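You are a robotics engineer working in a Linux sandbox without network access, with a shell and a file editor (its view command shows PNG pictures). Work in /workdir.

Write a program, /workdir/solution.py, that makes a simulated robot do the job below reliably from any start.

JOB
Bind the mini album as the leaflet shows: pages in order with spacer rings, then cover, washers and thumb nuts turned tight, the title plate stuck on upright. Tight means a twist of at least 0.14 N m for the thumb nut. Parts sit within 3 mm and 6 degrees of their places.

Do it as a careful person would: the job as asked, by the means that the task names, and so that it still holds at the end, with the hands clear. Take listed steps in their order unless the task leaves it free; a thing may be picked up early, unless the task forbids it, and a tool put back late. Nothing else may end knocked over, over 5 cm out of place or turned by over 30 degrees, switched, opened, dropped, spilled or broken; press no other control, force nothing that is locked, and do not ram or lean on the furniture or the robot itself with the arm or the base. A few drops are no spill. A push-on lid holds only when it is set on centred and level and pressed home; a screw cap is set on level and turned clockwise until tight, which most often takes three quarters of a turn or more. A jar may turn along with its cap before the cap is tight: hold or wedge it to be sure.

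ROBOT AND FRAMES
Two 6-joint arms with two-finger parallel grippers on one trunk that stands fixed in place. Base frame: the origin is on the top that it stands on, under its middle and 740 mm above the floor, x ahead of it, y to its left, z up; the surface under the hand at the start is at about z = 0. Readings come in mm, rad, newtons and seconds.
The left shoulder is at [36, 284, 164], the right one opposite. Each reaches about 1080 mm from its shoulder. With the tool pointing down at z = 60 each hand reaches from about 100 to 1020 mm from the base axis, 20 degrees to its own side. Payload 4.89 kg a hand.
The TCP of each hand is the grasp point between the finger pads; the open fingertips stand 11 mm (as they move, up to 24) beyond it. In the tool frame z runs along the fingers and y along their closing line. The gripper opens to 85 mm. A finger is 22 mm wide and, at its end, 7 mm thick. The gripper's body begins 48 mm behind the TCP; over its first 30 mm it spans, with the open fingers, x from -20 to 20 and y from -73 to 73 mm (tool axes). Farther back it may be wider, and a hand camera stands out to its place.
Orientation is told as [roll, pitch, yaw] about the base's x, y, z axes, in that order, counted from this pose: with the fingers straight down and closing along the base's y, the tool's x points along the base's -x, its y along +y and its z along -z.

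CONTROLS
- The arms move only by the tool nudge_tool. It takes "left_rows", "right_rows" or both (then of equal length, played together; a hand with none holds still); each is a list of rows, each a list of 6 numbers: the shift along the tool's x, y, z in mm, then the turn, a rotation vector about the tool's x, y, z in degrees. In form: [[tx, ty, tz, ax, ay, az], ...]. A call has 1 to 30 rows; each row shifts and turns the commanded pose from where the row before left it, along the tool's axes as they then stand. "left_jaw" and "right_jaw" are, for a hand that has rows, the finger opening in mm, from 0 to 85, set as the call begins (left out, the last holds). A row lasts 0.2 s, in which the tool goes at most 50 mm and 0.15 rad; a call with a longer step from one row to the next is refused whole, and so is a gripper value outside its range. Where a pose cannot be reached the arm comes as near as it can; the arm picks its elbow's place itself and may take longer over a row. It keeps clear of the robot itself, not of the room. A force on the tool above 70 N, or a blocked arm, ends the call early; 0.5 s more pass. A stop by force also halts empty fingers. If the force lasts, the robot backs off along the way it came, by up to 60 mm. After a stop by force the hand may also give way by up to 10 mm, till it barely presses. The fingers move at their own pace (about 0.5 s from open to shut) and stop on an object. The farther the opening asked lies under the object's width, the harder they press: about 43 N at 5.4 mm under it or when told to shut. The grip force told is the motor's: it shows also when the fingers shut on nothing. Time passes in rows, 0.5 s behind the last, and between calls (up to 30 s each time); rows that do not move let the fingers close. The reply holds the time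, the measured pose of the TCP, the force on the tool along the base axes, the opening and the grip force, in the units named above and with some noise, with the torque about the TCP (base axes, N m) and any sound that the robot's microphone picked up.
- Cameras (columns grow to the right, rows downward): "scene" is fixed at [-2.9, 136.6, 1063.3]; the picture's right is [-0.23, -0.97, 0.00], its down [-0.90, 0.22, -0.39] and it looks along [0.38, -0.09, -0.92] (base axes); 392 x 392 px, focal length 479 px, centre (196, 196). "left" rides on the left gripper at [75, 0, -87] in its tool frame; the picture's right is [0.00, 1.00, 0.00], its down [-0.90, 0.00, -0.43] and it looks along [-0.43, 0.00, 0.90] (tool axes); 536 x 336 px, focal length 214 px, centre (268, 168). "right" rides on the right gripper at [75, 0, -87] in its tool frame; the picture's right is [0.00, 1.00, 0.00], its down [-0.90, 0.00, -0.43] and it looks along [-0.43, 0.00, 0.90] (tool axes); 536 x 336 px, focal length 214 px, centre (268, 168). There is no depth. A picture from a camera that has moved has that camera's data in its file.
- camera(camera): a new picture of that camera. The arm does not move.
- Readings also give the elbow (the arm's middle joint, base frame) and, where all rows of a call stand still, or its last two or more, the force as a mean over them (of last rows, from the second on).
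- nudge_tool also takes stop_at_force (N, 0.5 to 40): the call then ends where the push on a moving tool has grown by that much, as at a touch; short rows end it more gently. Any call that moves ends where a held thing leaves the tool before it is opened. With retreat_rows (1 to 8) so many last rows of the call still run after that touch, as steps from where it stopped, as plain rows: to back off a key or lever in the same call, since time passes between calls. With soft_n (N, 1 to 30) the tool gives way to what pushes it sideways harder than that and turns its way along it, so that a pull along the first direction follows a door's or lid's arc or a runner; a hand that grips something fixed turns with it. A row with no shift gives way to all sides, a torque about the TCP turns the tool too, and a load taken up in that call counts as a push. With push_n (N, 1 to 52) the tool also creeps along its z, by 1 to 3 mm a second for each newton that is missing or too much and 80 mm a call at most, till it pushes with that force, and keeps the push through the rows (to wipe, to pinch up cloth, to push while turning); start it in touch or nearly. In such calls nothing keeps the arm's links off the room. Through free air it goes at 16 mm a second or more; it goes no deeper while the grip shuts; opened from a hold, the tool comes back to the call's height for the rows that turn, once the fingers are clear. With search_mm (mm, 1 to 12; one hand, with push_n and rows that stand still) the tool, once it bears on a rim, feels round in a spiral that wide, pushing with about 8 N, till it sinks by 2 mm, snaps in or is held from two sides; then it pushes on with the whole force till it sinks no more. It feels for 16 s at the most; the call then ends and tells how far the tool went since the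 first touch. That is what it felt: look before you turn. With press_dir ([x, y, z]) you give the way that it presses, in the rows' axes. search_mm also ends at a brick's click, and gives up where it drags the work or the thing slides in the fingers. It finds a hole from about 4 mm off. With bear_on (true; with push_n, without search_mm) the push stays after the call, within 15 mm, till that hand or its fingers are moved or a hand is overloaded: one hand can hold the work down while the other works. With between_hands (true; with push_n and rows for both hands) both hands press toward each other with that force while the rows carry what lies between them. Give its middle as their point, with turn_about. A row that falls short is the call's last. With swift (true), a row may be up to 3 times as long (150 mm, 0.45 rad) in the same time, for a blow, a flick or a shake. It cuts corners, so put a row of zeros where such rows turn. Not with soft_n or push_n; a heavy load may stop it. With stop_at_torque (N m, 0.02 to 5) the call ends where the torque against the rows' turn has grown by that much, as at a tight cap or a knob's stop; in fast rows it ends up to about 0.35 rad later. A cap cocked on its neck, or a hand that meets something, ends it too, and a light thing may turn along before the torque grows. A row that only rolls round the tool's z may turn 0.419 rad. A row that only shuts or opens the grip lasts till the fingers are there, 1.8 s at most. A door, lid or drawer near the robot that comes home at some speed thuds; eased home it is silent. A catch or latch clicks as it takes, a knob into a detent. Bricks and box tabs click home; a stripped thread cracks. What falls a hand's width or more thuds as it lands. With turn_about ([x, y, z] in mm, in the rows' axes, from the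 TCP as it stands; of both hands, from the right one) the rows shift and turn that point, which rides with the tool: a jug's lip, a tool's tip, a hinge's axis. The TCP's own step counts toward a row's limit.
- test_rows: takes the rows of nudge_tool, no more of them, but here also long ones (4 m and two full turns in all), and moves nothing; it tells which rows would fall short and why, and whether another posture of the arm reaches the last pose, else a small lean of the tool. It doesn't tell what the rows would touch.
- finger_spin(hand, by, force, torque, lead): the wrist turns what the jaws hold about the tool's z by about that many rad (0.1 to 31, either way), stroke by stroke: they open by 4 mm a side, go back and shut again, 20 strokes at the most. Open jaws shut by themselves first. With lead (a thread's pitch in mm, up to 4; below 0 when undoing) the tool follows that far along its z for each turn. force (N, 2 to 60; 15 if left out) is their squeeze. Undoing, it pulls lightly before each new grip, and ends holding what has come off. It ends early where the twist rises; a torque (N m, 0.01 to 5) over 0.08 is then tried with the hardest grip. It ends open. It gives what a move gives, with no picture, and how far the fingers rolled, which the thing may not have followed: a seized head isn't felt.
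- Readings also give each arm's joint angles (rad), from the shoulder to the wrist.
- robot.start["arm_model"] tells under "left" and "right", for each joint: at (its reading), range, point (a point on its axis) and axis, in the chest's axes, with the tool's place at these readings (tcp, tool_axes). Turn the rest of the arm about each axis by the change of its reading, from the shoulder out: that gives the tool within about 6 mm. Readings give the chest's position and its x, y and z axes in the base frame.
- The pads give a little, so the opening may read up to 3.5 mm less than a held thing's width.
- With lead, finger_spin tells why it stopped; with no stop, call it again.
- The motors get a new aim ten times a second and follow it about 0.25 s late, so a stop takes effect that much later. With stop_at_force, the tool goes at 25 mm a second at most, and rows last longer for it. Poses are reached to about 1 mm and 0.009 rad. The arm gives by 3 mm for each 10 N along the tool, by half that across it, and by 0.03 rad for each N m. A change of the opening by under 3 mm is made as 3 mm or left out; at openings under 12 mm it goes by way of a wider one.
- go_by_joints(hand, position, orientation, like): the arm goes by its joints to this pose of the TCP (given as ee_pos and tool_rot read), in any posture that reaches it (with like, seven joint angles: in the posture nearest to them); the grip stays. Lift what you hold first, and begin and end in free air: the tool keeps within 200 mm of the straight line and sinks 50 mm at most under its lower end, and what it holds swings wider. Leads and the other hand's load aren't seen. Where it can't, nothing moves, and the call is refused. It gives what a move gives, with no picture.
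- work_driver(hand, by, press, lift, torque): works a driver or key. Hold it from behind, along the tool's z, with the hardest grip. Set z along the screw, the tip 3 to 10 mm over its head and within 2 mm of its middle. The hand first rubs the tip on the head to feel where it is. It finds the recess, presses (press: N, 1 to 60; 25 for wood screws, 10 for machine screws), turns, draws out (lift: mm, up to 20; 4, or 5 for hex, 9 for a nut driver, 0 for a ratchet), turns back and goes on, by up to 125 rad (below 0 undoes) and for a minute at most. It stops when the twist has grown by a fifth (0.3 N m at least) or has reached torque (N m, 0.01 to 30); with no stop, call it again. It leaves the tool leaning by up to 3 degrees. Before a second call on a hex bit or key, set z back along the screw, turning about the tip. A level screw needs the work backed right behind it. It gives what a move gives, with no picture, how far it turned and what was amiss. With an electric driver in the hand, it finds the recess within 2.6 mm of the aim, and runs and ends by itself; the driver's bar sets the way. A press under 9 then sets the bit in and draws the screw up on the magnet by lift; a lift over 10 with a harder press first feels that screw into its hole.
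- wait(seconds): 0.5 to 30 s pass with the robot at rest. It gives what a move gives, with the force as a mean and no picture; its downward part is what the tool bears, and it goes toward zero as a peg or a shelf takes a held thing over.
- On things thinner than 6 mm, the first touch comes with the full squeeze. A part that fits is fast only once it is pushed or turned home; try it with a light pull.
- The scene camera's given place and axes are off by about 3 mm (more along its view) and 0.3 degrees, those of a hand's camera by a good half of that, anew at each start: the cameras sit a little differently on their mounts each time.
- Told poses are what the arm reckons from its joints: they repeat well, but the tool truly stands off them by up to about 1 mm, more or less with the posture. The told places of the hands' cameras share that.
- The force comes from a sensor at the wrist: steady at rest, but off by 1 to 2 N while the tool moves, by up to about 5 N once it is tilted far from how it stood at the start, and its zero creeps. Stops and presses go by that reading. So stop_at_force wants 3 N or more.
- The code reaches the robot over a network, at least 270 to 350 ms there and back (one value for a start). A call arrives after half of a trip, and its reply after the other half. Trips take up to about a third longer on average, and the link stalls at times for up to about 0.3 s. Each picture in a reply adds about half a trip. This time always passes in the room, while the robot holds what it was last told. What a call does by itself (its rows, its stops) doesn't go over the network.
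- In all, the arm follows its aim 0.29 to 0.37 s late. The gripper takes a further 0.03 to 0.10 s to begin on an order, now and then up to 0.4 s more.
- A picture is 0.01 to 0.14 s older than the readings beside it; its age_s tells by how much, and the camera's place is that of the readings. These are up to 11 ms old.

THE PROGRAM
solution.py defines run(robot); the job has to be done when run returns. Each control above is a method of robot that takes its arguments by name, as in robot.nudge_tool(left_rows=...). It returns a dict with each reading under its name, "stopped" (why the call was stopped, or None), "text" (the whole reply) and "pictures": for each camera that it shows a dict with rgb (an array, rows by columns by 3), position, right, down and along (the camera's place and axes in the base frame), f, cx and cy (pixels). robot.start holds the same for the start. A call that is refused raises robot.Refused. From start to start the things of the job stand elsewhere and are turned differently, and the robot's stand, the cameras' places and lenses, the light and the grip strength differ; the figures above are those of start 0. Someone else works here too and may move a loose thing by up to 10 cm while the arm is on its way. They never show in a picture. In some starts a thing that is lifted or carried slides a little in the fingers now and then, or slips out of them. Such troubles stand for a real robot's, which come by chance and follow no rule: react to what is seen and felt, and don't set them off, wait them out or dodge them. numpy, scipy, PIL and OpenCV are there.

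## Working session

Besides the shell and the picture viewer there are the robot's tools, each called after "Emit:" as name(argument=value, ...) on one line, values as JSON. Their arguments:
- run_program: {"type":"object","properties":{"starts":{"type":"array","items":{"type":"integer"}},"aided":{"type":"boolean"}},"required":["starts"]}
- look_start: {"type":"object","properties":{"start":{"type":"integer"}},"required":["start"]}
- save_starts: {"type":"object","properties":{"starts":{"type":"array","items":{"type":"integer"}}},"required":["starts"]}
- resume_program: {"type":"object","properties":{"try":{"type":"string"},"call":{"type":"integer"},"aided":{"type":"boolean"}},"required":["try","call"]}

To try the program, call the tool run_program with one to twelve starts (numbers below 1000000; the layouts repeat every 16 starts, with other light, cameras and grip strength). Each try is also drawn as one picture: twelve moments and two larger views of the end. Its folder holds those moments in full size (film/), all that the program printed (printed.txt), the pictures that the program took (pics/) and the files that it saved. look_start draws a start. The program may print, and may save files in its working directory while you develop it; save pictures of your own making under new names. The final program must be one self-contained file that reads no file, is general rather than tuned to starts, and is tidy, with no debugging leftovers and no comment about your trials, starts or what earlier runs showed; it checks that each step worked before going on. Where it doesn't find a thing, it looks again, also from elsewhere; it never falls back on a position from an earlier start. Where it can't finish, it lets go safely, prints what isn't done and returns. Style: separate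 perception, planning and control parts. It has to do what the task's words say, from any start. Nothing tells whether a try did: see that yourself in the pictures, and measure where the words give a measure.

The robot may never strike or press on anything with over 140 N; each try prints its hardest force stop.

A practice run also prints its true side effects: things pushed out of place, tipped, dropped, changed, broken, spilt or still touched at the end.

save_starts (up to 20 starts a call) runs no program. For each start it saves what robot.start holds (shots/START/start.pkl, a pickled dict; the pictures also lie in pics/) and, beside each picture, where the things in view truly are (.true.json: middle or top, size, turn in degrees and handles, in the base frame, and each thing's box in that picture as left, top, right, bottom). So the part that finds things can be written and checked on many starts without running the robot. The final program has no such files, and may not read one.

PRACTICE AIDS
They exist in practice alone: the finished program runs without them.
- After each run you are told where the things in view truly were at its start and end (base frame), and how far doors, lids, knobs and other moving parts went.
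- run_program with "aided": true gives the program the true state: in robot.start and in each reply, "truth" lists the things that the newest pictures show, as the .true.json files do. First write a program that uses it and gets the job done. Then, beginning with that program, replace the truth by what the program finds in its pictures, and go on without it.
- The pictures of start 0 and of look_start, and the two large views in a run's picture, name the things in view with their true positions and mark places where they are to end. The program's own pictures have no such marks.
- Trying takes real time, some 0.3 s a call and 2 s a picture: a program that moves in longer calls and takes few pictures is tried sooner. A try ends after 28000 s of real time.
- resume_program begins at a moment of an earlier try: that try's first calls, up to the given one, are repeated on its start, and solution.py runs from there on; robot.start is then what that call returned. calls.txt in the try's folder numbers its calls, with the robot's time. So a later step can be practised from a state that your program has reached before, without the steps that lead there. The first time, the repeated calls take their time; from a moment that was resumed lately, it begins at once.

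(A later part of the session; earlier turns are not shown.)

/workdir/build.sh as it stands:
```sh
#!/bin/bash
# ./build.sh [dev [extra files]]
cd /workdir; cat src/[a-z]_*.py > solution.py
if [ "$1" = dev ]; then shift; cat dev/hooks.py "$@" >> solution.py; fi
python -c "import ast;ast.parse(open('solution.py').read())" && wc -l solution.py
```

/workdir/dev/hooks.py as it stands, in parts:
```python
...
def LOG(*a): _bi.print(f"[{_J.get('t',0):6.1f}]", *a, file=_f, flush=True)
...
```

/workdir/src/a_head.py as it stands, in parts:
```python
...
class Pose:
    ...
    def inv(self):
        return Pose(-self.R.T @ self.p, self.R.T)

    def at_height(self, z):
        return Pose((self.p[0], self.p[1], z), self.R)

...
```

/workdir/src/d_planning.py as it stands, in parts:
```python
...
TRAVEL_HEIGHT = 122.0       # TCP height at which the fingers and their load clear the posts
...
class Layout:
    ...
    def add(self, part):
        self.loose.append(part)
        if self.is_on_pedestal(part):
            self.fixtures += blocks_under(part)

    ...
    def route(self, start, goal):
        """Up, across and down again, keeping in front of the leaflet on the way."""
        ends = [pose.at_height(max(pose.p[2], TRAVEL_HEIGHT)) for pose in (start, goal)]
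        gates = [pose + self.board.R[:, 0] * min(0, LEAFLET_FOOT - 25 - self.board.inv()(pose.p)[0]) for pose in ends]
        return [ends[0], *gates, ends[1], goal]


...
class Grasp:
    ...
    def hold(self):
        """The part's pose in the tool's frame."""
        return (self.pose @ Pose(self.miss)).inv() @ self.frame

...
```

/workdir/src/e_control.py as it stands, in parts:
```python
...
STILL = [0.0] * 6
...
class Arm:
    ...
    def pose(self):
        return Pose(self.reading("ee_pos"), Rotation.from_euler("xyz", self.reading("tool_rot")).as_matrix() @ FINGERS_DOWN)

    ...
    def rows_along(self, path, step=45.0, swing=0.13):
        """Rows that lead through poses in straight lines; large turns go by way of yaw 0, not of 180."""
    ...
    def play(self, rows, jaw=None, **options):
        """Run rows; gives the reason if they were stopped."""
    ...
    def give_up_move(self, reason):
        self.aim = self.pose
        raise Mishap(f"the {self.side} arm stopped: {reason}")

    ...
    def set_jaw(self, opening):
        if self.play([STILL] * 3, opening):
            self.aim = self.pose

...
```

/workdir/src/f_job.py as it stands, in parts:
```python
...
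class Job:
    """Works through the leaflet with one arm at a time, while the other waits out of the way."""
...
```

Emit:
run_program(starts=[51,1025,1056], aided=true)

```text
start 51: the program ran to its end; ended at 13 s after 6 calls; force stops 0; side effects: none; picture: runs/056_start51/film.png
truly, at the start (base frame, mm): album page middle [320.0, -220.0, 21.0], turned -90.0 degrees; album page middle [215.0, 290.0, 21.0], turned -90.0 degrees; album page middle [420.0, 290.0, 21.0], turned -90.0 degrees; album page middle [215.0, -220.0, 21.0], turned -90.0 degrees; album front cover middle [421.0, -220.0, 18.0], turned -90.0 degrees; title plate middle [320.0, 290.0, 19.0], turned -90.0 degrees; flower washer middle [410.0, 160.0, 18.0], turned -90.0 degrees; flower washer middle [410.0, -90.0, 18.0], turned -90.0 degrees; thumb nut middle [443.0, 114.0, 14.0], turned 16.0 degrees; album leaflet middle [566.0, 35.0, 133.0], turned -90.0 degrees; album back cover middle [320.0, 35.0, 40.0], turned -90.0 degrees; album project board middle [305.0, 35.0, 8.0], turned -90.0 degrees; cotton napkin middle [304.0, -438.0, 23.0], its own corners [[310.0, -448.0, 1.0], [264.0, -534.0, 1.0], [329.0, -464.0, 1.0], [351.0, -316.0, 1.0]], 21% lying open
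truly, at the end (base frame, mm): album page middle [320.0, -220.0, 21.0], turned -90.0 degrees; spacer ring middle [267.0, -189.0, 12.0], turned -94.0 degrees; album page middle [215.0, 290.0, 21.0], turned -90.0 degrees; spacer ring middle [288.0, -107.0, 12.0], turned 1.0 degrees; album page middle [420.0, 290.0, 21.0], turned -90.0 degrees; album page middle [215.0, -220.0, 21.0], turned -90.0 degrees; spacer ring middle [308.0, 206.0, 12.0], turned -14.0 degrees; album front cover middle [421.0, -220.0, 18.0], turned -90.0 degrees; title plate middle [320.0, 290.0, 19.0], turned -90.0 degrees; flower washer middle [410.0, 160.0, 18.0], turned -90.0 degrees; flower washer middle [410.0, -90.0, 18.0], turned -90.0 degrees; thumb nut middle [443.0, 114.0, 14.0], turned 16.0 degrees; album leaflet middle [566.0, 35.0, 133.0], turned -90.0 degrees; album back cover middle [320.0, 35.0, 40.0], turned -90.0 degrees; album project board middle [305.0, 35.0, 8.0], turned -90.0 degrees
The album is bound.

start 1025: the program ran to its end; ended at 14 s after 6 calls; force stops 0; side effects: none; picture: runs/056_start1025/film.png
truly, at the start (base frame, mm): spacer ring middle [554.0, 414.0, 4.0], turned -50.0 degrees; album page middle [265.0, 340.0, 21.0], turned -90.0 degrees; album page middle [470.0, 340.0, 21.0], turned -90.0 degrees; album page middle [265.0, -170.0, 21.0], turned -90.0 degrees; album front cover middle [471.0, -170.0, 18.0], turned -90.0 degrees; title plate middle [370.0, 340.0, 19.0], turned -90.0 degrees; flower washer middle [460.0, 210.0, 18.0], turned -90.0 degrees; flower washer middle [460.0, -40.0, 18.0], turned -90.0 degrees; thumb nut middle [488.0, 164.0, 14.0], turned 155.0 degrees; album leaflet middle [616.0, 85.0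, 133.0], turned -90.0 degrees; album back cover middle [370.0, 85.0, 40.0], turned -90.0 degrees; album project board middle [355.0, 85.0, 8.0], turned -90.0 degrees; cotton napkin middle [354.0, -388.0, 23.0], its own corners [[360.0, -398.0, 1.0], [314.0, -484.0, 1.0], [379.0, -414.0, 1.0], [401.0, -266.0, 1.0]], 21% lying open
truly, at the end (base frame, mm): album page middle [370.0, -170.0, 21.0], turned -90.0 degrees; spacer ring middle [554.0, 414.0, 4.0], turned -50.0 degrees; album page middle [265.0, 340.0, 21.0], turned -90.0 degrees; album page middle [470.0, 340.0, 21.0], turned -90.0 degrees; spacer ring middle [334.0, -73.0, 12.0], turned -128.0 degrees; album page middle [265.0, -170.0, 21.0], turned -90.0 degrees; spacer ring middle [401.0, -25.0, 12.0], turned 82.0 degrees; album front cover middle [471.0, -170.0, 18.0], turned -90.0 degrees; title plate middle [370.0, 340.0, 19.0], turned -90.0 degrees; flower washer middle [460.0, 210.0, 18.0], turned -90.0 degrees; flower washer middle [460.0, -40.0, 18.0], turned -90.0 degrees; thumb nut middle [488.0, 164.0, 14.0], turned 155.0 degrees; thumb nut middle [312.0, 167.0, 14.0], turned 83.0 degrees; album back cover middle [370.0, 85.0, 40.0], turned -90.0 degrees; album project board middle [355.0, 85.0, 8.0], turned -90.0 degrees; album leaflet middle [616.0, 85.0, 133.0], turned -90.0 degrees
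The album is bound.

start 1056: the program ran to its end; ended at 11 s after 5 calls; force stops 0; side effects: none; picture: runs/056_start1056/film.png
truly, at the start (base frame, mm): album page middle [370.0, -170.0, 21.0], turned -90.0 degrees; spacer ring middle [471.0, 23.0, 12.0], turned -134.0 degrees; spacer ring middle [281.0, 208.0, 12.0], turned 68.0 degrees; album page middle [265.0, 340.0, 21.0], turned -90.0 degrees; spacer ring middle [175.0, -5.0, 4.0], turned -117.0 degrees; spacer ring middle [135.0, 12.0, 4.0], turned -107.0 degrees; album page middle [470.0, 340.0, 21.0], turned -90.0 degrees; spacer ring middle [388.0, 233.0, 12.0], turned 178.0 degrees; spacer ring middle [340.0, -26.0, 12.0], turned -156.0 degrees; album page middle [265.0, -170.0, 21.0], turned -90.0 degrees; spacer ring middle [575.0, 354.0, 4.0], turned -108.0 degrees; spacer ring middle [200.0, -140.0, 12.0], turned -157.0 degrees; album front cover middle [471.0, -170.0, 18.0], turned -90.0 degrees; title plate middle [370.0, 340.0, 19.0], turned -90.0 degrees; flower washer middle [460.0, 210.0, 18.0], turned -90.0 degrees; flower washer middle [460.0, -40.0, 18.0], turned -90.0 degrees
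truly, at the end (base frame, mm): album page middle [370.0, -170.0, 21.0], turned -90.0 degrees; spacer ring middle [471.0, 23.0, 12.0], turned -134.0 degrees; spacer ring middle [281.0, 208.0, 12.0], turned 68.0 degrees; album page middle [265.0, 340.0, 21.0], turned -90.0 degrees; spacer ring middle [175.0, -5.0, 4.0], turned -117.0 degrees; spacer ring middle [135.0, 12.0, 4.0], turned -107.0 degrees; album page middle [470.0, 340.0, 21.0], turned -90.0 degrees; spacer ring middle [388.0, 233.0, 12.0], turned 178.0 degrees; spacer ring middle [340.0, -26.0, 12.0], turned -156.0 degrees; album page middle [265.0, -170.0, 21.0], turned -90.0 degrees; spacer ring middle [575.0, 354.0, 4.0], turned -108.0 degrees; spacer ring middle [200.0, -140.0, 12.0], turned -157.0 degrees; album front cover middle [471.0, -170.0, 18.0], turned -90.0 degrees; title plate middle [370.0, 340.0, 19.0], turned -90.0 degrees; flower washer middle [460.0, 210.0, 18.0], turned -90.0 degrees; flower washer middle [460.0, -40.0, 18.0], turned -90.0 degrees
The album is bound.
```

```bash
cd /workdir && head -3 runs/056_start51/full.txt | cut -c1-170; for f in runs/01[4-9]*/log.txt runs/02*/log.txt runs/03[7-9]*/log.txt runs/046*/log.txt runs/051*/log.txt; do grep -H ">>" $f | grep -v "bound\|isn't where\|laid down and\|Not done\|Stopped: x" | cut -c6-190; done | grep -i "left the\|shifted\|finger" | sed 's/log.txt//' | head -40
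```

```text
1 2.6 nudge_ r 9 {'stop_at_force': 5} [590.2, -338.8, 265.9] [0.0, 0.0, 0.0] [0.3, 0.0, -0.3] 85.2 0.0 []
2 4.3 nudge_ r 4 {} [589.7, -338.5, 400.3] [0.0, -0.002, 0.0] [0.2, -0.1, 0.0] 85.2 0.0 []
3 6.6 nudge_ r 7 {} [489.2, -287.5, 599.8] [0.0, -0.002, 0.0] [0.0, -0.1, -0.6] 85.2 0.0 []
016_start0/:[ 465.6] >> yellow page at 34 mm: it has shifted in the fingers
016_start0/:[ 467.4] >> yellow page at 34 mm: the right arm stopped: stopped in row 1 (right hand): the held thing left the tool; the commanded pose is now the measured one
016_start2/:[ 665.0] >> spacer ring on the left post at 47 mm: the fingers didn't close on it
016_start2/:[ 731.5] >> spacer ring on the left post at 47 mm: the fingers didn't close on it
016_start2/:[ 781.2] >> spacer ring on the left post at 47 mm: it has shifted in the fingers
016_start2/:[1016.2] >> washer on the left post at 59 mm: the fingers didn't close on it
016_start2/:[1312.2] >> washer on the left post at 59 mm: the fingers didn't close on it
016_start2/:[1356.8] >> washer on the left post at 59 mm: it has shifted in the fingers
016_start2/:[1419.8] >> washer on the left post at 59 mm: it has shifted in the fingers
016_start2/:[1480.1] >> washer on the left post at 59 mm: the left arm stopped: stopped in row 3 (left hand): the held thing left the tool; the commanded pose is now the measured
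016_start2/:[1670.1] >> washer on the left post at 59 mm: the fingers didn't close on it
019_start4/:[ 275.7] >> spacer ring on the left post at 26 mm: the fingers didn't close on it
019_start6/:[  96.7] >> orange page at 12 mm: the left arm stopped: stopped in row 8 (left hand): the held thing left the tool; the commanded pose is now the measured one
019_start6/:[ 909.7] >> spacer ring on the right post at 47 mm: the fingers didn't close on it
019_start8/:[1045.7] >> cover at 55 mm: the left arm stopped: stopped in row 9 (left hand): the held thing left the tool; the commanded pose is now the measured one
019_start9/:[ 481.6] >> spacer ring on the left post at 36 mm: the fingers didn't close on it
019_start9/:[ 621.3] >> purple page at 44 mm: it has shifted in the fingers
028_start0/:[ 820.7] >> thumb nut on the left post at 62 mm: the left arm stopped: stopped in row 4 (left hand): the held thing left the tool; the commanded pose is now the measu
028_start10/:[ 346.0] >> spacer ring on the left post at 26 mm: the fingers didn't close on it
028_start12/:[  90.1] >> orange page at 12 mm: the left arm stopped: stopped in row 5 (left hand): the held thing left the tool; the commanded pose is now the measured one
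028_start14/:[ 588.9] >> spacer ring on the left post at 47 mm: the fingers met something on their way down
028_start14/:[ 640.7] >> spacer ring on the left post at 47 mm: the fingers met something on their way down
028_start14/:[ 692.6] >> spacer ring on the left post at 47 mm: the fingers met something on their way down
028_start14/:[ 745.0] >> spacer ring on the left post at 47 mm: the fingers met something on their way down
028_start15/:[ 698.7] >> spacer ring on the left post at 47 mm: the fingers didn't close on it
028_start15/:[ 780.4] >> spacer ring on the left post at 47 mm: the fingers didn't close on it
028_start15/:[ 862.5] >> spacer ring on the left post at 47 mm: the fingers didn't close on it
028_start15/:[ 942.6] >> spacer ring on the left post at 47 mm: the fingers didn't close on it
028_start15/:[1022.1] >> spacer ring on the left post at 47 mm: the fingers didn't close on it
028_start15/:[1102.1] >> spacer ring on the left post at 47 mm: the fingers didn't close on it
039_start17/:[ 148.2] >> spacer ring on the left post at 15 mm: it has shifted in the fingers
039_start17/:[ 748.7] >> spacer ring on the right post at 47 mm: it has shifted in the fingers
039_start20/:[1299.1] >> title plate at 59 mm: it wasn't felt under the fingertips
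039_start21/:[1637.0] >> title plate at 59 mm: it wasn't felt under the fingertips
039_start29/:[1033.8] >> thumb nut on the right post at 62 mm: the left arm stopped: stopped in row 10 (left hand): the held thing left the tool; the commanded pose is now the me
046_start16/:[1053.2] >> thumb nut on the right post at 62 mm: the fingers didn't close on it
046_start17/:[ 743.8] >> spacer ring on the right post at 47 mm: it has shifted in the fingers
046_start24/:[1174.8] >> thumb nut on the right post at 62 mm: it has shifted in the fingers
046_start26/:[ 336.2] >> spacer ring on the left post at 26 mm: the fingers didn't close on it
046_start41/:[ 521.0] >> spacer ring on the left post at 36 mm: the fingers didn't close on it
```

```bash
cd /workdir && cat > dev/drop.py <<'E'

import random as _random
_P = {'spacer ring': 0.12, 'cover': 0.4, 'washer': 0.3, 'thumb nut': 0.45, 'title plate': 0.5}
_put_on = Job.put_on
def _dropping(j, step):
    arm = j.arm
    if 'rng' not in _J: _J['rng'] = _random.Random(int(abs(arm.robot.start['left_ee_pos'][0] * 977))); _J['done'] = set()
    rng = _J['rng']
    if id(step) not in _J['done'] and rng.random() < _P.get(step.kind.name, 0.2):
        _J['done'].add(id(step))
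        goal = (j.album @ step.seat @ j.grasp.hold.inv()).at_height(TRAVEL_HEIGHT)
        rows = arm.rows_along(j.layout.route(arm.aim, goal))
        k = rng.randint(1, len(rows))
        arm.play(rows[:k])
        LOG('DROP', step, f'row {k}/{len(rows)}', arm.pose.p)
        arm.play((rows[k:] + [STILL] * 2)[:2], step.kind.grip_width + 6)
        arm.set_jaw(step.kind.grip_width - step.kind.squeezes[-1])
        arm.give_up_move('dropped for a test')
    _J['done'].add(id(step))
    return _put_on(j, step)
Job.put_on = _dropping
E
./build.sh dev dev/drop.py
```

```text
1875 solution.py
```

Emit:
run_program(starts=[1000,1001,1002,1003,1004,1005,1006,1007], aided=true)

```text
start 1000: the program ran to its end; ended at 1789 s after 954 calls; force stops 0; side effects: none; picture: runs/057_start1000/film.png
truly, at the start (base frame, mm): album page middle [320.0, -170.0, 21.0], turned -90.0 degrees; spacer ring middle [90.0, -5.0, 4.0], turned 59.0 degrees; spacer ring middle [242.0, 73.0, 12.0], turned -72.0 degrees; album page middle [215.0, 340.0, 21.0], turned -90.0 degrees; spacer ring middle [436.0, -1.0, 12.0], turned 177.0 degrees; spacer ring middle [197.0, 258.0, 12.0], turned -87.0 degrees; album page middle [420.0, 340.0, 21.0], turned -90.0 degrees; spacer ring middle [152.0, 106.0, 12.0], turned -177.0 degrees; spacer ring middle [344.0, 185.0, 12.0], turned -93.0 degrees; album page middle [215.0, -170.0, 21.0], turned -90.0 degrees; spacer ring middle [264.0, 218.0, 12.0], turned 46.0 degrees; spacer ring middle [392.0, 88.0, 12.0], turned -16.0 degrees; album front cover middle [421.0, -170.0, 18.0], turned -90.0 degrees; title plate middle [320.0, 340.0, 19.0], turned -90.0 degrees; flower washer middle [410.0, 210.0, 18.0], turned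 -90.0 degrees; flower washer middle [410.0, -40.0, 18.0], turned -90.0 degrees
truly, at the end (base frame, mm): album page middle [320.0, 86.0, 17.0], turned -91.0 degrees; album page middle [320.0, 86.0, 28.0], turned -91.0 degrees; album page middle [320.0, 86.0, 39.0], turned -91.0 degrees; album page middle [320.0, 86.0, 50.0], turned -91.0 degrees; album front cover middle [320.0, 86.0, 57.0], turned -91.0 degrees; title plate middle [312.0, 86.0, 62.0], turned -91.0 degrees; flower washer middle [340.0, 128.0, 60.0], turned -91.0 degrees; flower washer middle [339.0, 43.0, 60.0], turned -92.0 degrees; thumb nut middle [340.0, 128.0, 68.0], turned 90.0 degrees; thumb nut middle [339.0, 44.0, 68.0], turned 174.0 degrees; album back cover middle [320.0, 86.0, 40.0], turned -91.0 degrees; album project board middle [305.0, 86.0, 8.0], turned -90.0 degrees; album leaflet middle [566.0, 85.0, 133.0], turned -90.0 degrees
orange page at 12 mm: the left arm stopped: dropped for a test
spacer ring on the left post at 15 mm: the left arm stopped: dropped for a test
spacer ring on the left post at 26 mm: the left arm stopped: dropped for a test
yellow page at 34 mm: the left arm stopped: dropped for a test
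yellow page at 34 mm: it isn't where it was seen
yellow page at 34 mm: it isn't where it was seen
spacer ring on the left post at 47 mm: it has to be laid down and taken anew
spacer ring on the right post at 47 mm: it isn't where it was seen
The album is bound.

start 1001: the program ran to its end; ended at 2414 s after 1371 calls; force stops 0; side effects: none; picture: runs/057_start1001/film.png
truly, at the start (base frame, mm): album page middle [320.0, -220.0, 21.0], turned -90.0 degrees; album page middle [215.0, 290.0, 21.0], turned -90.0 degrees; album page middle [420.0, 290.0, 21.0], turned -90.0 degrees; spacer ring middle [273.0, -102.0, 12.0], turned -175.0 degrees; album page middle [215.0, -220.0, 21.0], turned -90.0 degrees; spacer ring middle [523.0, 329.0, 4.0], turned -119.0 degrees; album front cover middle [421.0, -220.0, 18.0], turned -90.0 degrees; title plate middle [320.0, 290.0, 19.0], turned -90.0 degrees; flower washer middle [410.0, 160.0, 18.0], turned -90.0 degrees; flower washer middle [410.0, -90.0, 18.0], turned -90.0 degrees; thumb nut middle [420.0, 95.0, 14.0], turned -90.0 degrees; thumb nut middle [500.0, -223.0, 6.0], turned -163.0 degrees; album leaflet middle [566.0, 35.0, 133.0], turned -90.0 degrees; album back cover middle [320.0, 35.0, 40.0], turned -90.0 degrees; album project board middle [305.0, 35.0, 8.0], turned -90.0 degrees; cotton napkin middle [304.0, -438.0, 23.0], its own corners [[310.0, -448.0, 1.0], [264.0, -535.0, 1.0], [329.0, -464.0, 1.0], [351.0, -316.0, 1.0]], 21% lying open
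truly, at the end (base frame, mm): album page middle [319.0, 35.0, 17.0], turned -91.0 degrees; album page middle [320.0, 35.0, 28.0], turned -91.0 degrees; album page middle [320.0, 35.0, 39.0], turned -91.0 degrees; album front cover middle [320.0, 35.0, 57.0], turned -91.0 degrees; title plate middle [342.0, 284.0, 11.0], turned -90.0 degrees; thumb nut middle [340.0, 77.0, 68.0], turned 179.0 degrees; thumb nut middle [339.0, -7.0, 68.0], turned 80.0 degrees; album back cover middle [320.0, 35.0, 40.0], turned -91.0 degrees; album project board middle [305.0, 35.0, 8.0], turned -90.0 degrees; album leaflet middle [566.0, 35.0, 133.0], turned -90.0 degrees
spacer ring on the right post at 26 mm: it isn't where it was seen
spacer ring on the right post at 26 mm: the left arm stopped: dropped for a test
spacer ring on the right post at 36 mm: the left arm stopped: dropped for a test
spacer ring on the right post at 47 mm: it has to be laid down and taken anew
thumb nut on the left post at 62 mm: the left arm stopped: dropped for a test
thumb nut on the right post at 62 mm: it has to be laid down and taken anew
thumb nut on the right post at 62 mm: the left arm stopped: dropped for a test
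title plate at 59 mm: it has shifted in the fingers
title plate at 59 mm: it isn't where it was seen
title plate at 59 mm: it isn't where it was seen
title plate at 59 mm: it isn't where it was seen
title plate at 59 mm: it isn't where it was seen
title plate at 59 mm: it isn't where it was seen
title plate at 59 mm: neither hand can get at it
title plate at 59 mm: it isn't where it was seen
title plate at 59 mm: it isn't where it was seen
Stopped: the title plate at 59 mm couldn't be bound
Not done: title plate at 59 mm

start 1002: the program ran to its end; ended at 1207 s after 830 calls; force stops 0; side effects: none; picture: runs/057_start1002/film.png
truly, at the start (base frame, mm): album page middle [370.0, -170.0, 21.0], turned -90.0 degrees; spacer ring middle [200.0, 131.0, 12.0], turned 75.0 degrees; album page middle [265.0, 340.0, 21.0], turned -90.0 degrees; spacer ring middle [390.0, -80.0, 12.0], turned 72.0 degrees; album page middle [470.0, 340.0, 21.0], turned -90.0 degrees; spacer ring middle [368.0, 262.0, 12.0], turned -67.0 degrees; album page middle [265.0, -170.0, 21.0], turned -90.0 degrees; spacer ring middle [210.0, 79.0, 12.0], turned 86.0 degrees; spacer ring middle [233.0, 119.0, 12.0], turned 168.0 degrees; album front cover middle [471.0, -170.0, 18.0], turned -90.0 degrees; title plate middle [370.0, 340.0, 19.0], turned -90.0 degrees; flower washer middle [460.0, 210.0, 18.0], turned -90.0 degrees; flower washer middle [460.0, -40.0, 18.0], turned -90.0 degrees; thumb nut middle [470.0, 145.0, 14.0], turned -90.0 degrees; thumb nut middle [273.0, -76.0, 14.0], turned 144.0 degrees; album leaflet middle [616.0, 85.0, 133.0], turned -90.0 degrees
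truly, at the end (base frame, mm): album page middle [370.0, 86.0, 17.0], turned -90.0 degrees; album page middle [371.0, 86.0, 28.0], turned -90.0 degrees; album page middle [371.0, 86.0, 39.0], turned -90.0 degrees; album page middle [371.0, 86.0, 50.0], turned -90.0 degrees; album front cover middle [371.0, 86.0, 57.0], turned -90.0 degrees; title plate middle [370.0, 340.0, 19.0], turned -90.0 degrees; flower washer middle [439.0, 178.0, 10.0], turned -87.0 degrees; flower washer middle [460.0, -40.0, 18.0], turned -90.0 degrees; thumb nut middle [470.0, 145.0, 14.0], turned -90.0 degrees; thumb nut middle [273.0, -76.0, 14.0], turned 144.0 degrees; album back cover middle [371.0, 86.0, 40.0], turned -90.0 degrees; album project board middle [355.0, 85.0, 8.0], turned -90.0 degrees; album leaflet middle [616.0, 85.0, 133.0], turned -90.0 degrees
green page at 23 mm: the right arm stopped: stopped in row 10 (right hand): the held thing left the tool; the commanded pose is now the measured one
washer on the left post at 59 mm: the left arm stopped: dropped for a test
washer on the left post at 59 mm: the left arm stopped: stopped in row 6 (left hand): the held thing left the tool; the commanded pose is now the measured one
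washer on the left post at 59 mm: the fingers didn't close on it
washer on the left post at 59 mm: the fingers didn't close on it
washer on the left post at 59 mm: the fingers didn't close on it
washer on the left post at 59 mm: the fingers didn't close on it
washer on the left post at 59 mm: the fingers didn't close on it
washer on the left post at 59 mm: the fingers didn't close on it
washer on the left post at 59 mm: the fingers didn't close on it
Stopped: the washer on the left post at 59 mm couldn't be bound
Not done: washer on the left post at 59 mm; washer on the right post at 59 mm; thumb nut on the left post at 62 mm; thumb nut on the right post at 62 mm; title plate at 59 mm

start 1003: the program ran to its end; ended at 619 s after 444 calls; force stops 0; side effects: none; picture: runs/057_start1003/film.png
truly, at the start (base frame, mm): album page middle [320.0, -220.0, 21.0], turned -90.0 degrees; spacer ring middle [146.0, 193.0, 12.0], turned -17.0 degrees; spacer ring middle [317.0, -62.0, 12.0], turned -75.0 degrees; album page middle [215.0, 290.0, 21.0], turned -90.0 degrees; spacer ring middle [236.0, 192.0, 12.0], turned 95.0 degrees; spacer ring middle [337.0, -108.0, 12.0], turned -15.0 degrees; album page middle [420.0, 290.0, 21.0], turned -90.0 degrees; spacer ring middle [298.0, 202.0, 12.0], turned -96.0 degrees; spacer ring middle [492.0, -221.0, 4.0], turned -17.0 degrees; album page middle [215.0, -220.0, 21.0], turned -90.0 degrees; spacer ring middle [153.0, -57.0, 12.0], turned 118.0 degrees; spacer ring middle [346.0, 124.0, 12.0], turned 26.0 degrees; album front cover middle [421.0, -220.0, 18.0], turned -90.0 degrees; title plate middle [320.0, 290.0, 19.0], turned -90.0 degrees; flower washer middle [410.0, 160.0, 18.0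], turned -90.0 degrees; flower washer middle [410.0, -90.0, 18.0], turned -90.0 degrees
truly, at the end (base frame, mm): album page middle [320.0, 34.0, 17.0], turned -90.0 degrees; spacer ring middle [146.0, 193.0, 12.0], turned -17.0 degrees; album page middle [321.0, 34.0, 28.0], turned -90.0 degrees; spacer ring middle [236.0, 192.0, 12.0], turned 95.0 degrees; spacer ring middle [340.0, 76.0, 30.0], turned -15.0 degrees; album page middle [321.0, 35.0, 58.0], turned -89.0 degrees; spacer ring middle [340.0, -8.0, 30.0], turned -96.0 degrees; spacer ring middle [492.0, -221.0, 4.0], turned -17.0 degrees; album page middle [215.0, -220.0, 21.0], turned -90.0 degrees; spacer ring middle [153.0, -57.0, 12.0], turned 118.0 degrees; album front cover middle [421.0, -220.0, 18.0], turned -90.0 degrees; title plate middle [320.0, 290.0, 19.0], turned -90.0 degrees; flower washer middle [410.0, 160.0, 18.0], turned -90.0 degrees; flower washer middle [410.0, -90.0, 18.0], turned -90.0 degrees; thumb nut middle [420.0, 95.0, 14.0], turned -90.0 degrees; thumb nut middle [140.0, 102.0, 14.0], turned 67.0 degrees
yellow page at 34 mm: the left arm stopped: stopped in row 10 (left hand): the held thing left the tool; the commanded pose is now the measured one
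Stopped: no loose yellow page is to be seen
Not done: yellow page at 34 mm; spacer ring on the left post at 36 mm; spacer ring on the right post at 36 mm; purple page at 44 mm; spacer ring on the left post at 47 mm; spacer ring on the right post at 47 mm; cover at 55 mm; washer on the left post at 59 mm; washer on the right post at 59 mm; thumb nut on the left post at 62 mm; thumb nut on the right post at 62 mm; title plate at 59 mm

start 1004: the program ran to its end; ended at 1280 s after 743 calls; force stops 0; side effects: none; picture: runs/057_start1004/film.png
truly, at the start (base frame, mm): album page middle [320.0, -170.0, 21.0], turned -90.0 degrees; spacer ring middle [395.0, 20.0, 12.0], turned -35.0 degrees; spacer ring middle [281.0, -43.0, 12.0], turned 116.0 degrees; album page middle [215.0, 340.0, 21.0], turned -90.0 degrees; spacer ring middle [298.0, 289.0, 12.0], turned 45.0 degrees; spacer ring middle [253.0, -79.0, 12.0], turned 57.0 degrees; album page middle [420.0, 340.0, 21.0], turned -90.0 degrees; spacer ring middle [184.0, 80.0, 12.0], turned 98.0 degrees; spacer ring middle [311.0, 180.0, 12.0], turned 166.0 degrees; album page middle [215.0, -170.0, 21.0], turned -90.0 degrees; spacer ring middle [231.0, 49.0, 12.0], turned -127.0 degrees; spacer ring middle [149.0, 177.0, 12.0], turned -132.0 degrees; album front cover middle [421.0, -170.0, 18.0], turned -90.0 degrees; title plate middle [320.0, 340.0, 19.0], turned -90.0 degrees; flower washer middle [410.0, 210.0, 18.0], turned -90.0 degrees; flower washer middle [410.0, -40.0, 18.0], turned -90.0 degrees
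truly, at the end (base frame, mm): album page middle [321.0, 86.0, 17.0], turned -90.0 degrees; album page middle [321.0, 86.0, 28.0], turned -90.0 degrees; album page middle [321.0, 86.0, 39.0], turned -90.0 degrees; album page middle [321.0, 86.0, 50.0], turned -90.0 degrees; album front cover middle [321.0, 86.0, 57.0], turned -91.0 degrees; title plate middle [320.0, 340.0, 19.0], turned -90.0 degrees; flower washer middle [340.0, 128.0, 60.0], turned -91.0 degrees; flower washer middle [340.0, 44.0, 60.0], turned -90.0 degrees; thumb nut middle [341.0, 128.0, 68.0], turned 179.0 degrees; thumb nut middle [319.0, 125.0, 65.0], turned 114.0 degrees; album back cover middle [321.0, 86.0, 40.0], turned -90.0 degrees; album project board middle [305.0, 85.0, 8.0], turned -90.0 degrees; album leaflet middle [566.0, 85.0, 133.0], turned -90.0 degrees
spacer ring on the right post at 47 mm: the left arm stopped: dropped for a test
thumb nut on the right post at 62 mm: the left arm stopped: dropped for a test
Stopped: no loose thumb nut is to be seen
Not done: thumb nut on the right post at 62 mm; title plate at 59 mm

start 1005: the program ran to its end; ended at 483 s after 356 calls; force stops 0; side effects: none; picture: runs/057_start1005/film.png
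truly, at the start (base frame, mm): album page middle [370.0, -270.0, 21.0], turned -90.0 degrees; spacer ring middle [257.0, 153.0, 12.0], turned 63.0 degrees; spacer ring middle [101.0, 77.0, 4.0], turned -30.0 degrees; album page middle [265.0, 240.0, 21.0], turned -90.0 degrees; spacer ring middle [205.0, 198.0, 12.0], turned -176.0 degrees; spacer ring middle [139.0, 52.0, 4.0], turned 50.0 degrees; album page middle [470.0, 240.0, 21.0], turned -90.0 degrees; spacer ring middle [322.0, 308.0, 12.0], turned -13.0 degrees; album page middle [265.0, -270.0, 21.0], turned -90.0 degrees; spacer ring middle [352.0, 88.0, 12.0], turned 78.0 degrees; spacer ring middle [390.0, -140.0, 12.0], turned 11.0 degrees; album front cover middle [471.0, -270.0, 18.0], turned -90.0 degrees; title plate middle [370.0, 240.0, 19.0], turned -90.0 degrees; flower washer middle [460.0, 110.0, 18.0], turned -90.0 degrees; flower washer middle [460.0, -140.0, 18.0], turned -90.0 degrees; thumb nut middle [429.0, 153.0, 14.0], turned 67.0 degrees
truly, at the end (base frame, mm): album page middle [369.0, -173.0, 19.0], turned -90.0 degrees; spacer ring middle [257.0, 153.0, 12.0], turned 63.0 degrees; spacer ring middle [101.0, 77.0, 4.0], turned -30.0 degrees; album page middle [265.0, 240.0, 21.0], turned -90.0 degrees; spacer ring middle [205.0, 198.0, 12.0], turned -176.0 degrees; spacer ring middle [139.0, 52.0, 4.0], turned 50.0 degrees; album page middle [470.0, 240.0, 21.0], turned -90.0 degrees; spacer ring middle [322.0, 308.0, 12.0], turned -13.0 degrees; album page middle [265.0, -270.0, 21.0], turned -90.0 degrees; spacer ring middle [352.0, 88.0, 12.0], turned 78.0 degrees; album front cover middle [471.0, -270.0, 18.0], turned -90.0 degrees; title plate middle [370.0, 240.0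, 19.0], turned -90.0 degrees; flower washer middle [460.0, 110.0, 18.0], turned -90.0 degrees; flower washer middle [460.0, -140.0, 18.0], turned -90.0 degrees; thumb nut middle [429.0, 153.0, 14.0], turned 67.0 degrees; thumb nut middle [544.0, 228.0, 6.0], turned -174.0 degrees
orange page at 12 mm: the left arm stopped: dropped for a test
orange page at 12 mm: it isn't where it was seen
orange page at 12 mm: it isn't where it was seen
orange page at 12 mm: it isn't where it was seen
orange page at 12 mm: it isn't where it was seen
orange page at 12 mm: it isn't where it was seen
orange page at 12 mm: it isn't where it was seen
orange page at 12 mm: it isn't where it was seen
orange page at 12 mm: it isn't where it was seen
Stopped: the orange page at 12 mm couldn't be bound
Not done: orange page at 12 mm; spacer ring on the left post at 15 mm; spacer ring on the right post at 15 mm; green page at 23 mm; spacer ring on the left post at 26 mm; spacer ring on the right post at 26 mm; yellow page at 34 mm; spacer ring on the left post at 36 mm; spacer ring on the right post at 36 mm; purple page at 44 mm; spacer ring on the left post at 47 mm; spacer ring on the right post at 47 mm; cover at 55 mm; washer on the left post at 59 mm; washer on the right post at 59 mm; thumb nut on the left post at 62 mm; thumb nut on the right post at 62 mm; title plate at 59 mm

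start 1006: the program ran to its end; ended at 1495 s after 987 calls; force stops 0; side effects: none; picture: runs/057_start1006/film.png
truly, at the start (base frame, mm): album page middle [320.0, -170.0, 21.0], turned -90.0 degrees; spacer ring middle [262.0, 176.0, 12.0], turned -121.0 degrees; spacer ring middle [97.0, 23.0, 4.0], turned 7.0 degrees; album page middle [215.0, 340.0, 21.0], turned -90.0 degrees; spacer ring middle [339.0, -80.0, 12.0], turned -57.0 degrees; spacer ring middle [301.0, -13.0, 12.0], turned -23.0 degrees; album page middle [420.0, 340.0, 21.0], turned -90.0 degrees; spacer ring middle [258.0, 11.0, 12.0], turned -109.0 degrees; spacer ring middle [160.0, -195.0, 12.0], turned 47.0 degrees; album page middle [215.0, -170.0, 21.0], turned -90.0 degrees; spacer ring middle [207.0, 86.0, 12.0], turned 122.0 degrees; spacer ring middle [526.0, -171.0, 4.0], turned -147.0 degrees; album front cover middle [421.0, -170.0, 18.0], turned -90.0 degrees; title plate middle [320.0, 340.0, 19.0], turned -90.0 degrees; flower washer middle [410.0, 210.0, 18.0], turned -90.0 degrees; flower washer middle [410.0, -40.0, 18.0], turned -90.0 degrees
truly, at the end (base frame, mm): album page middle [320.0, 84.0, 17.0], turned -90.0 degrees; spacer ring middle [340.0, 127.0, 52.0], turned 23.0 degrees; album page middle [320.0, 85.0, 28.0], turned -90.0 degrees; album page middle [321.0, 84.0, 39.0], turned -90.0 degrees; album page middle [320.0, 84.0, 50.0], turned -90.0 degrees; spacer ring middle [340.0, 42.0, 52.0], turned -178.0 degrees; album front cover middle [280.0, 73.0, 32.0], turned -94.0 degrees; title plate middle [320.0, 340.0, 19.0], turned -90.0 degrees; flower washer middle [410.0, 210.0, 18.0], turned -90.0 degrees; flower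 washer middle [409.0, -40.0, 18.0], turned -88.0 degrees; thumb nut middle [371.0, 187.0, 14.0], turned -19.0 degrees; thumb nut middle [280.0, 264.0, 14.0], turned 84.0 degrees; album back cover middle [321.0, 85.0, 40.0], turned -90.0 degrees; album project board middle [305.0, 85.0, 8.0], turned -90.0 degrees; album leaflet middle [566.0, 85.0, 133.0], turned -90.0 degrees
spacer ring on the right post at 36 mm: it has to be laid down and taken anew
spacer ring on the right post at 47 mm: it has to be laid down and taken anew
cover at 55 mm: the left arm stopped: dropped for a test
cover at 55 mm: it isn't where it was seen
cover at 55 mm: it isn't where it was seen
cover at 55 mm: it isn't where it was seen
cover at 55 mm: it isn't where it was seen
cover at 55 mm: the fingers didn't close on it
cover at 55 mm: it isn't where it was seen
cover at 55 mm: it has left the fingers
Stopped: no loose cover is to be seen
Not done: cover at 55 mm; washer on the left post at 59 mm; washer on the right post at 59 mm; thumb nut on the left post at 62 mm; thumb nut on the right post at 62 mm; title plate at 59 mm

start 1007: the program ran to its end; ended at 1968 s after 903 calls; force stops 0; side effects: none; picture: runs/057_start1007/film.png
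truly, at the start (base frame, mm): album page middle [370.0, -170.0, 21.0], turned -90.0 degrees; spacer ring middle [319.0, 331.0, 12.0], turned -145.0 degrees; album page middle [265.0, 340.0, 21.0], turned -90.0 degrees; spacer ring middle [376.0, 173.0, 12.0], turned -121.0 degrees; spacer ring middle [352.0, 238.0, 12.0], turned -140.0 degrees; album page middle [470.0, 340.0, 21.0], turned -90.0 degrees; spacer ring middle [209.0, 210.0, 12.0], turned 51.0 degrees; spacer ring middle [185.0, 276.0, 8.0], turned -161.0 degrees; album page middle [265.0, -170.0, 21.0], turned -90.0 degrees; album front cover middle [471.0, -170.0, 18.0], turned -90.0 degrees; title plate middle [370.0, 340.0, 19.0], turned -90.0 degrees; flower washer middle [460.0, 210.0, 18.0], turned -90.0 degrees; flower washer middle [460.0, -40.0, 18.0], turned -90.0 degrees; thumb nut middle [425.0, 162.0, 14.0], turned -178.0 degrees; thumb nut middle [633.0, -167.0, 6.0], turned -89.0 degrees; album leaflet middle [616.0, 85.0, 133.0], turned -90.0 degrees
truly, at the end (base frame, mm): album page middle [370.0, 85.0, 17.0], turned -91.0 degrees; album page middle [370.0, 85.0, 28.0], turned -91.0 degrees; album page middle [370.0, 85.0, 39.0], turned -91.0 degrees; album page middle [370.0, 85.0, 50.0], turned -91.0 degrees; album front cover middle [370.0, 85.0, 57.0], turned -91.0 degrees; title plate middle [362.0, 86.0, 62.0], turned -92.0 degrees; flower washer middle [390.0, 127.0, 60.0], turned -91.0 degrees; flower washer middle [389.0, 43.0, 60.0], turned -91.0 degrees; thumb nut middle [390.0, 127.0, 68.0], turned 94.0 degrees; thumb nut middle [389.0, 43.0, 68.0], turned 78.0 degrees; album back cover middle [370.0, 85.0, 40.0], turned -91.0 degrees; album project board middle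 [355.0, 85.0, 8.0], turned -90.0 degrees; album leaflet middle [616.0, 85.0, 133.0], turned -90.0 degrees
spacer ring on the left post at 26 mm: the left arm stopped: dropped for a test
spacer ring on the left post at 47 mm: it has to be laid down and taken anew
spacer ring on the right post at 47 mm: it has to be laid down and taken anew
thumb nut on the right post at 62 mm: it has to be laid down and taken anew
thumb nut on the right post at 62 mm: the left arm stopped: dropped for a test
The album is bound.
```

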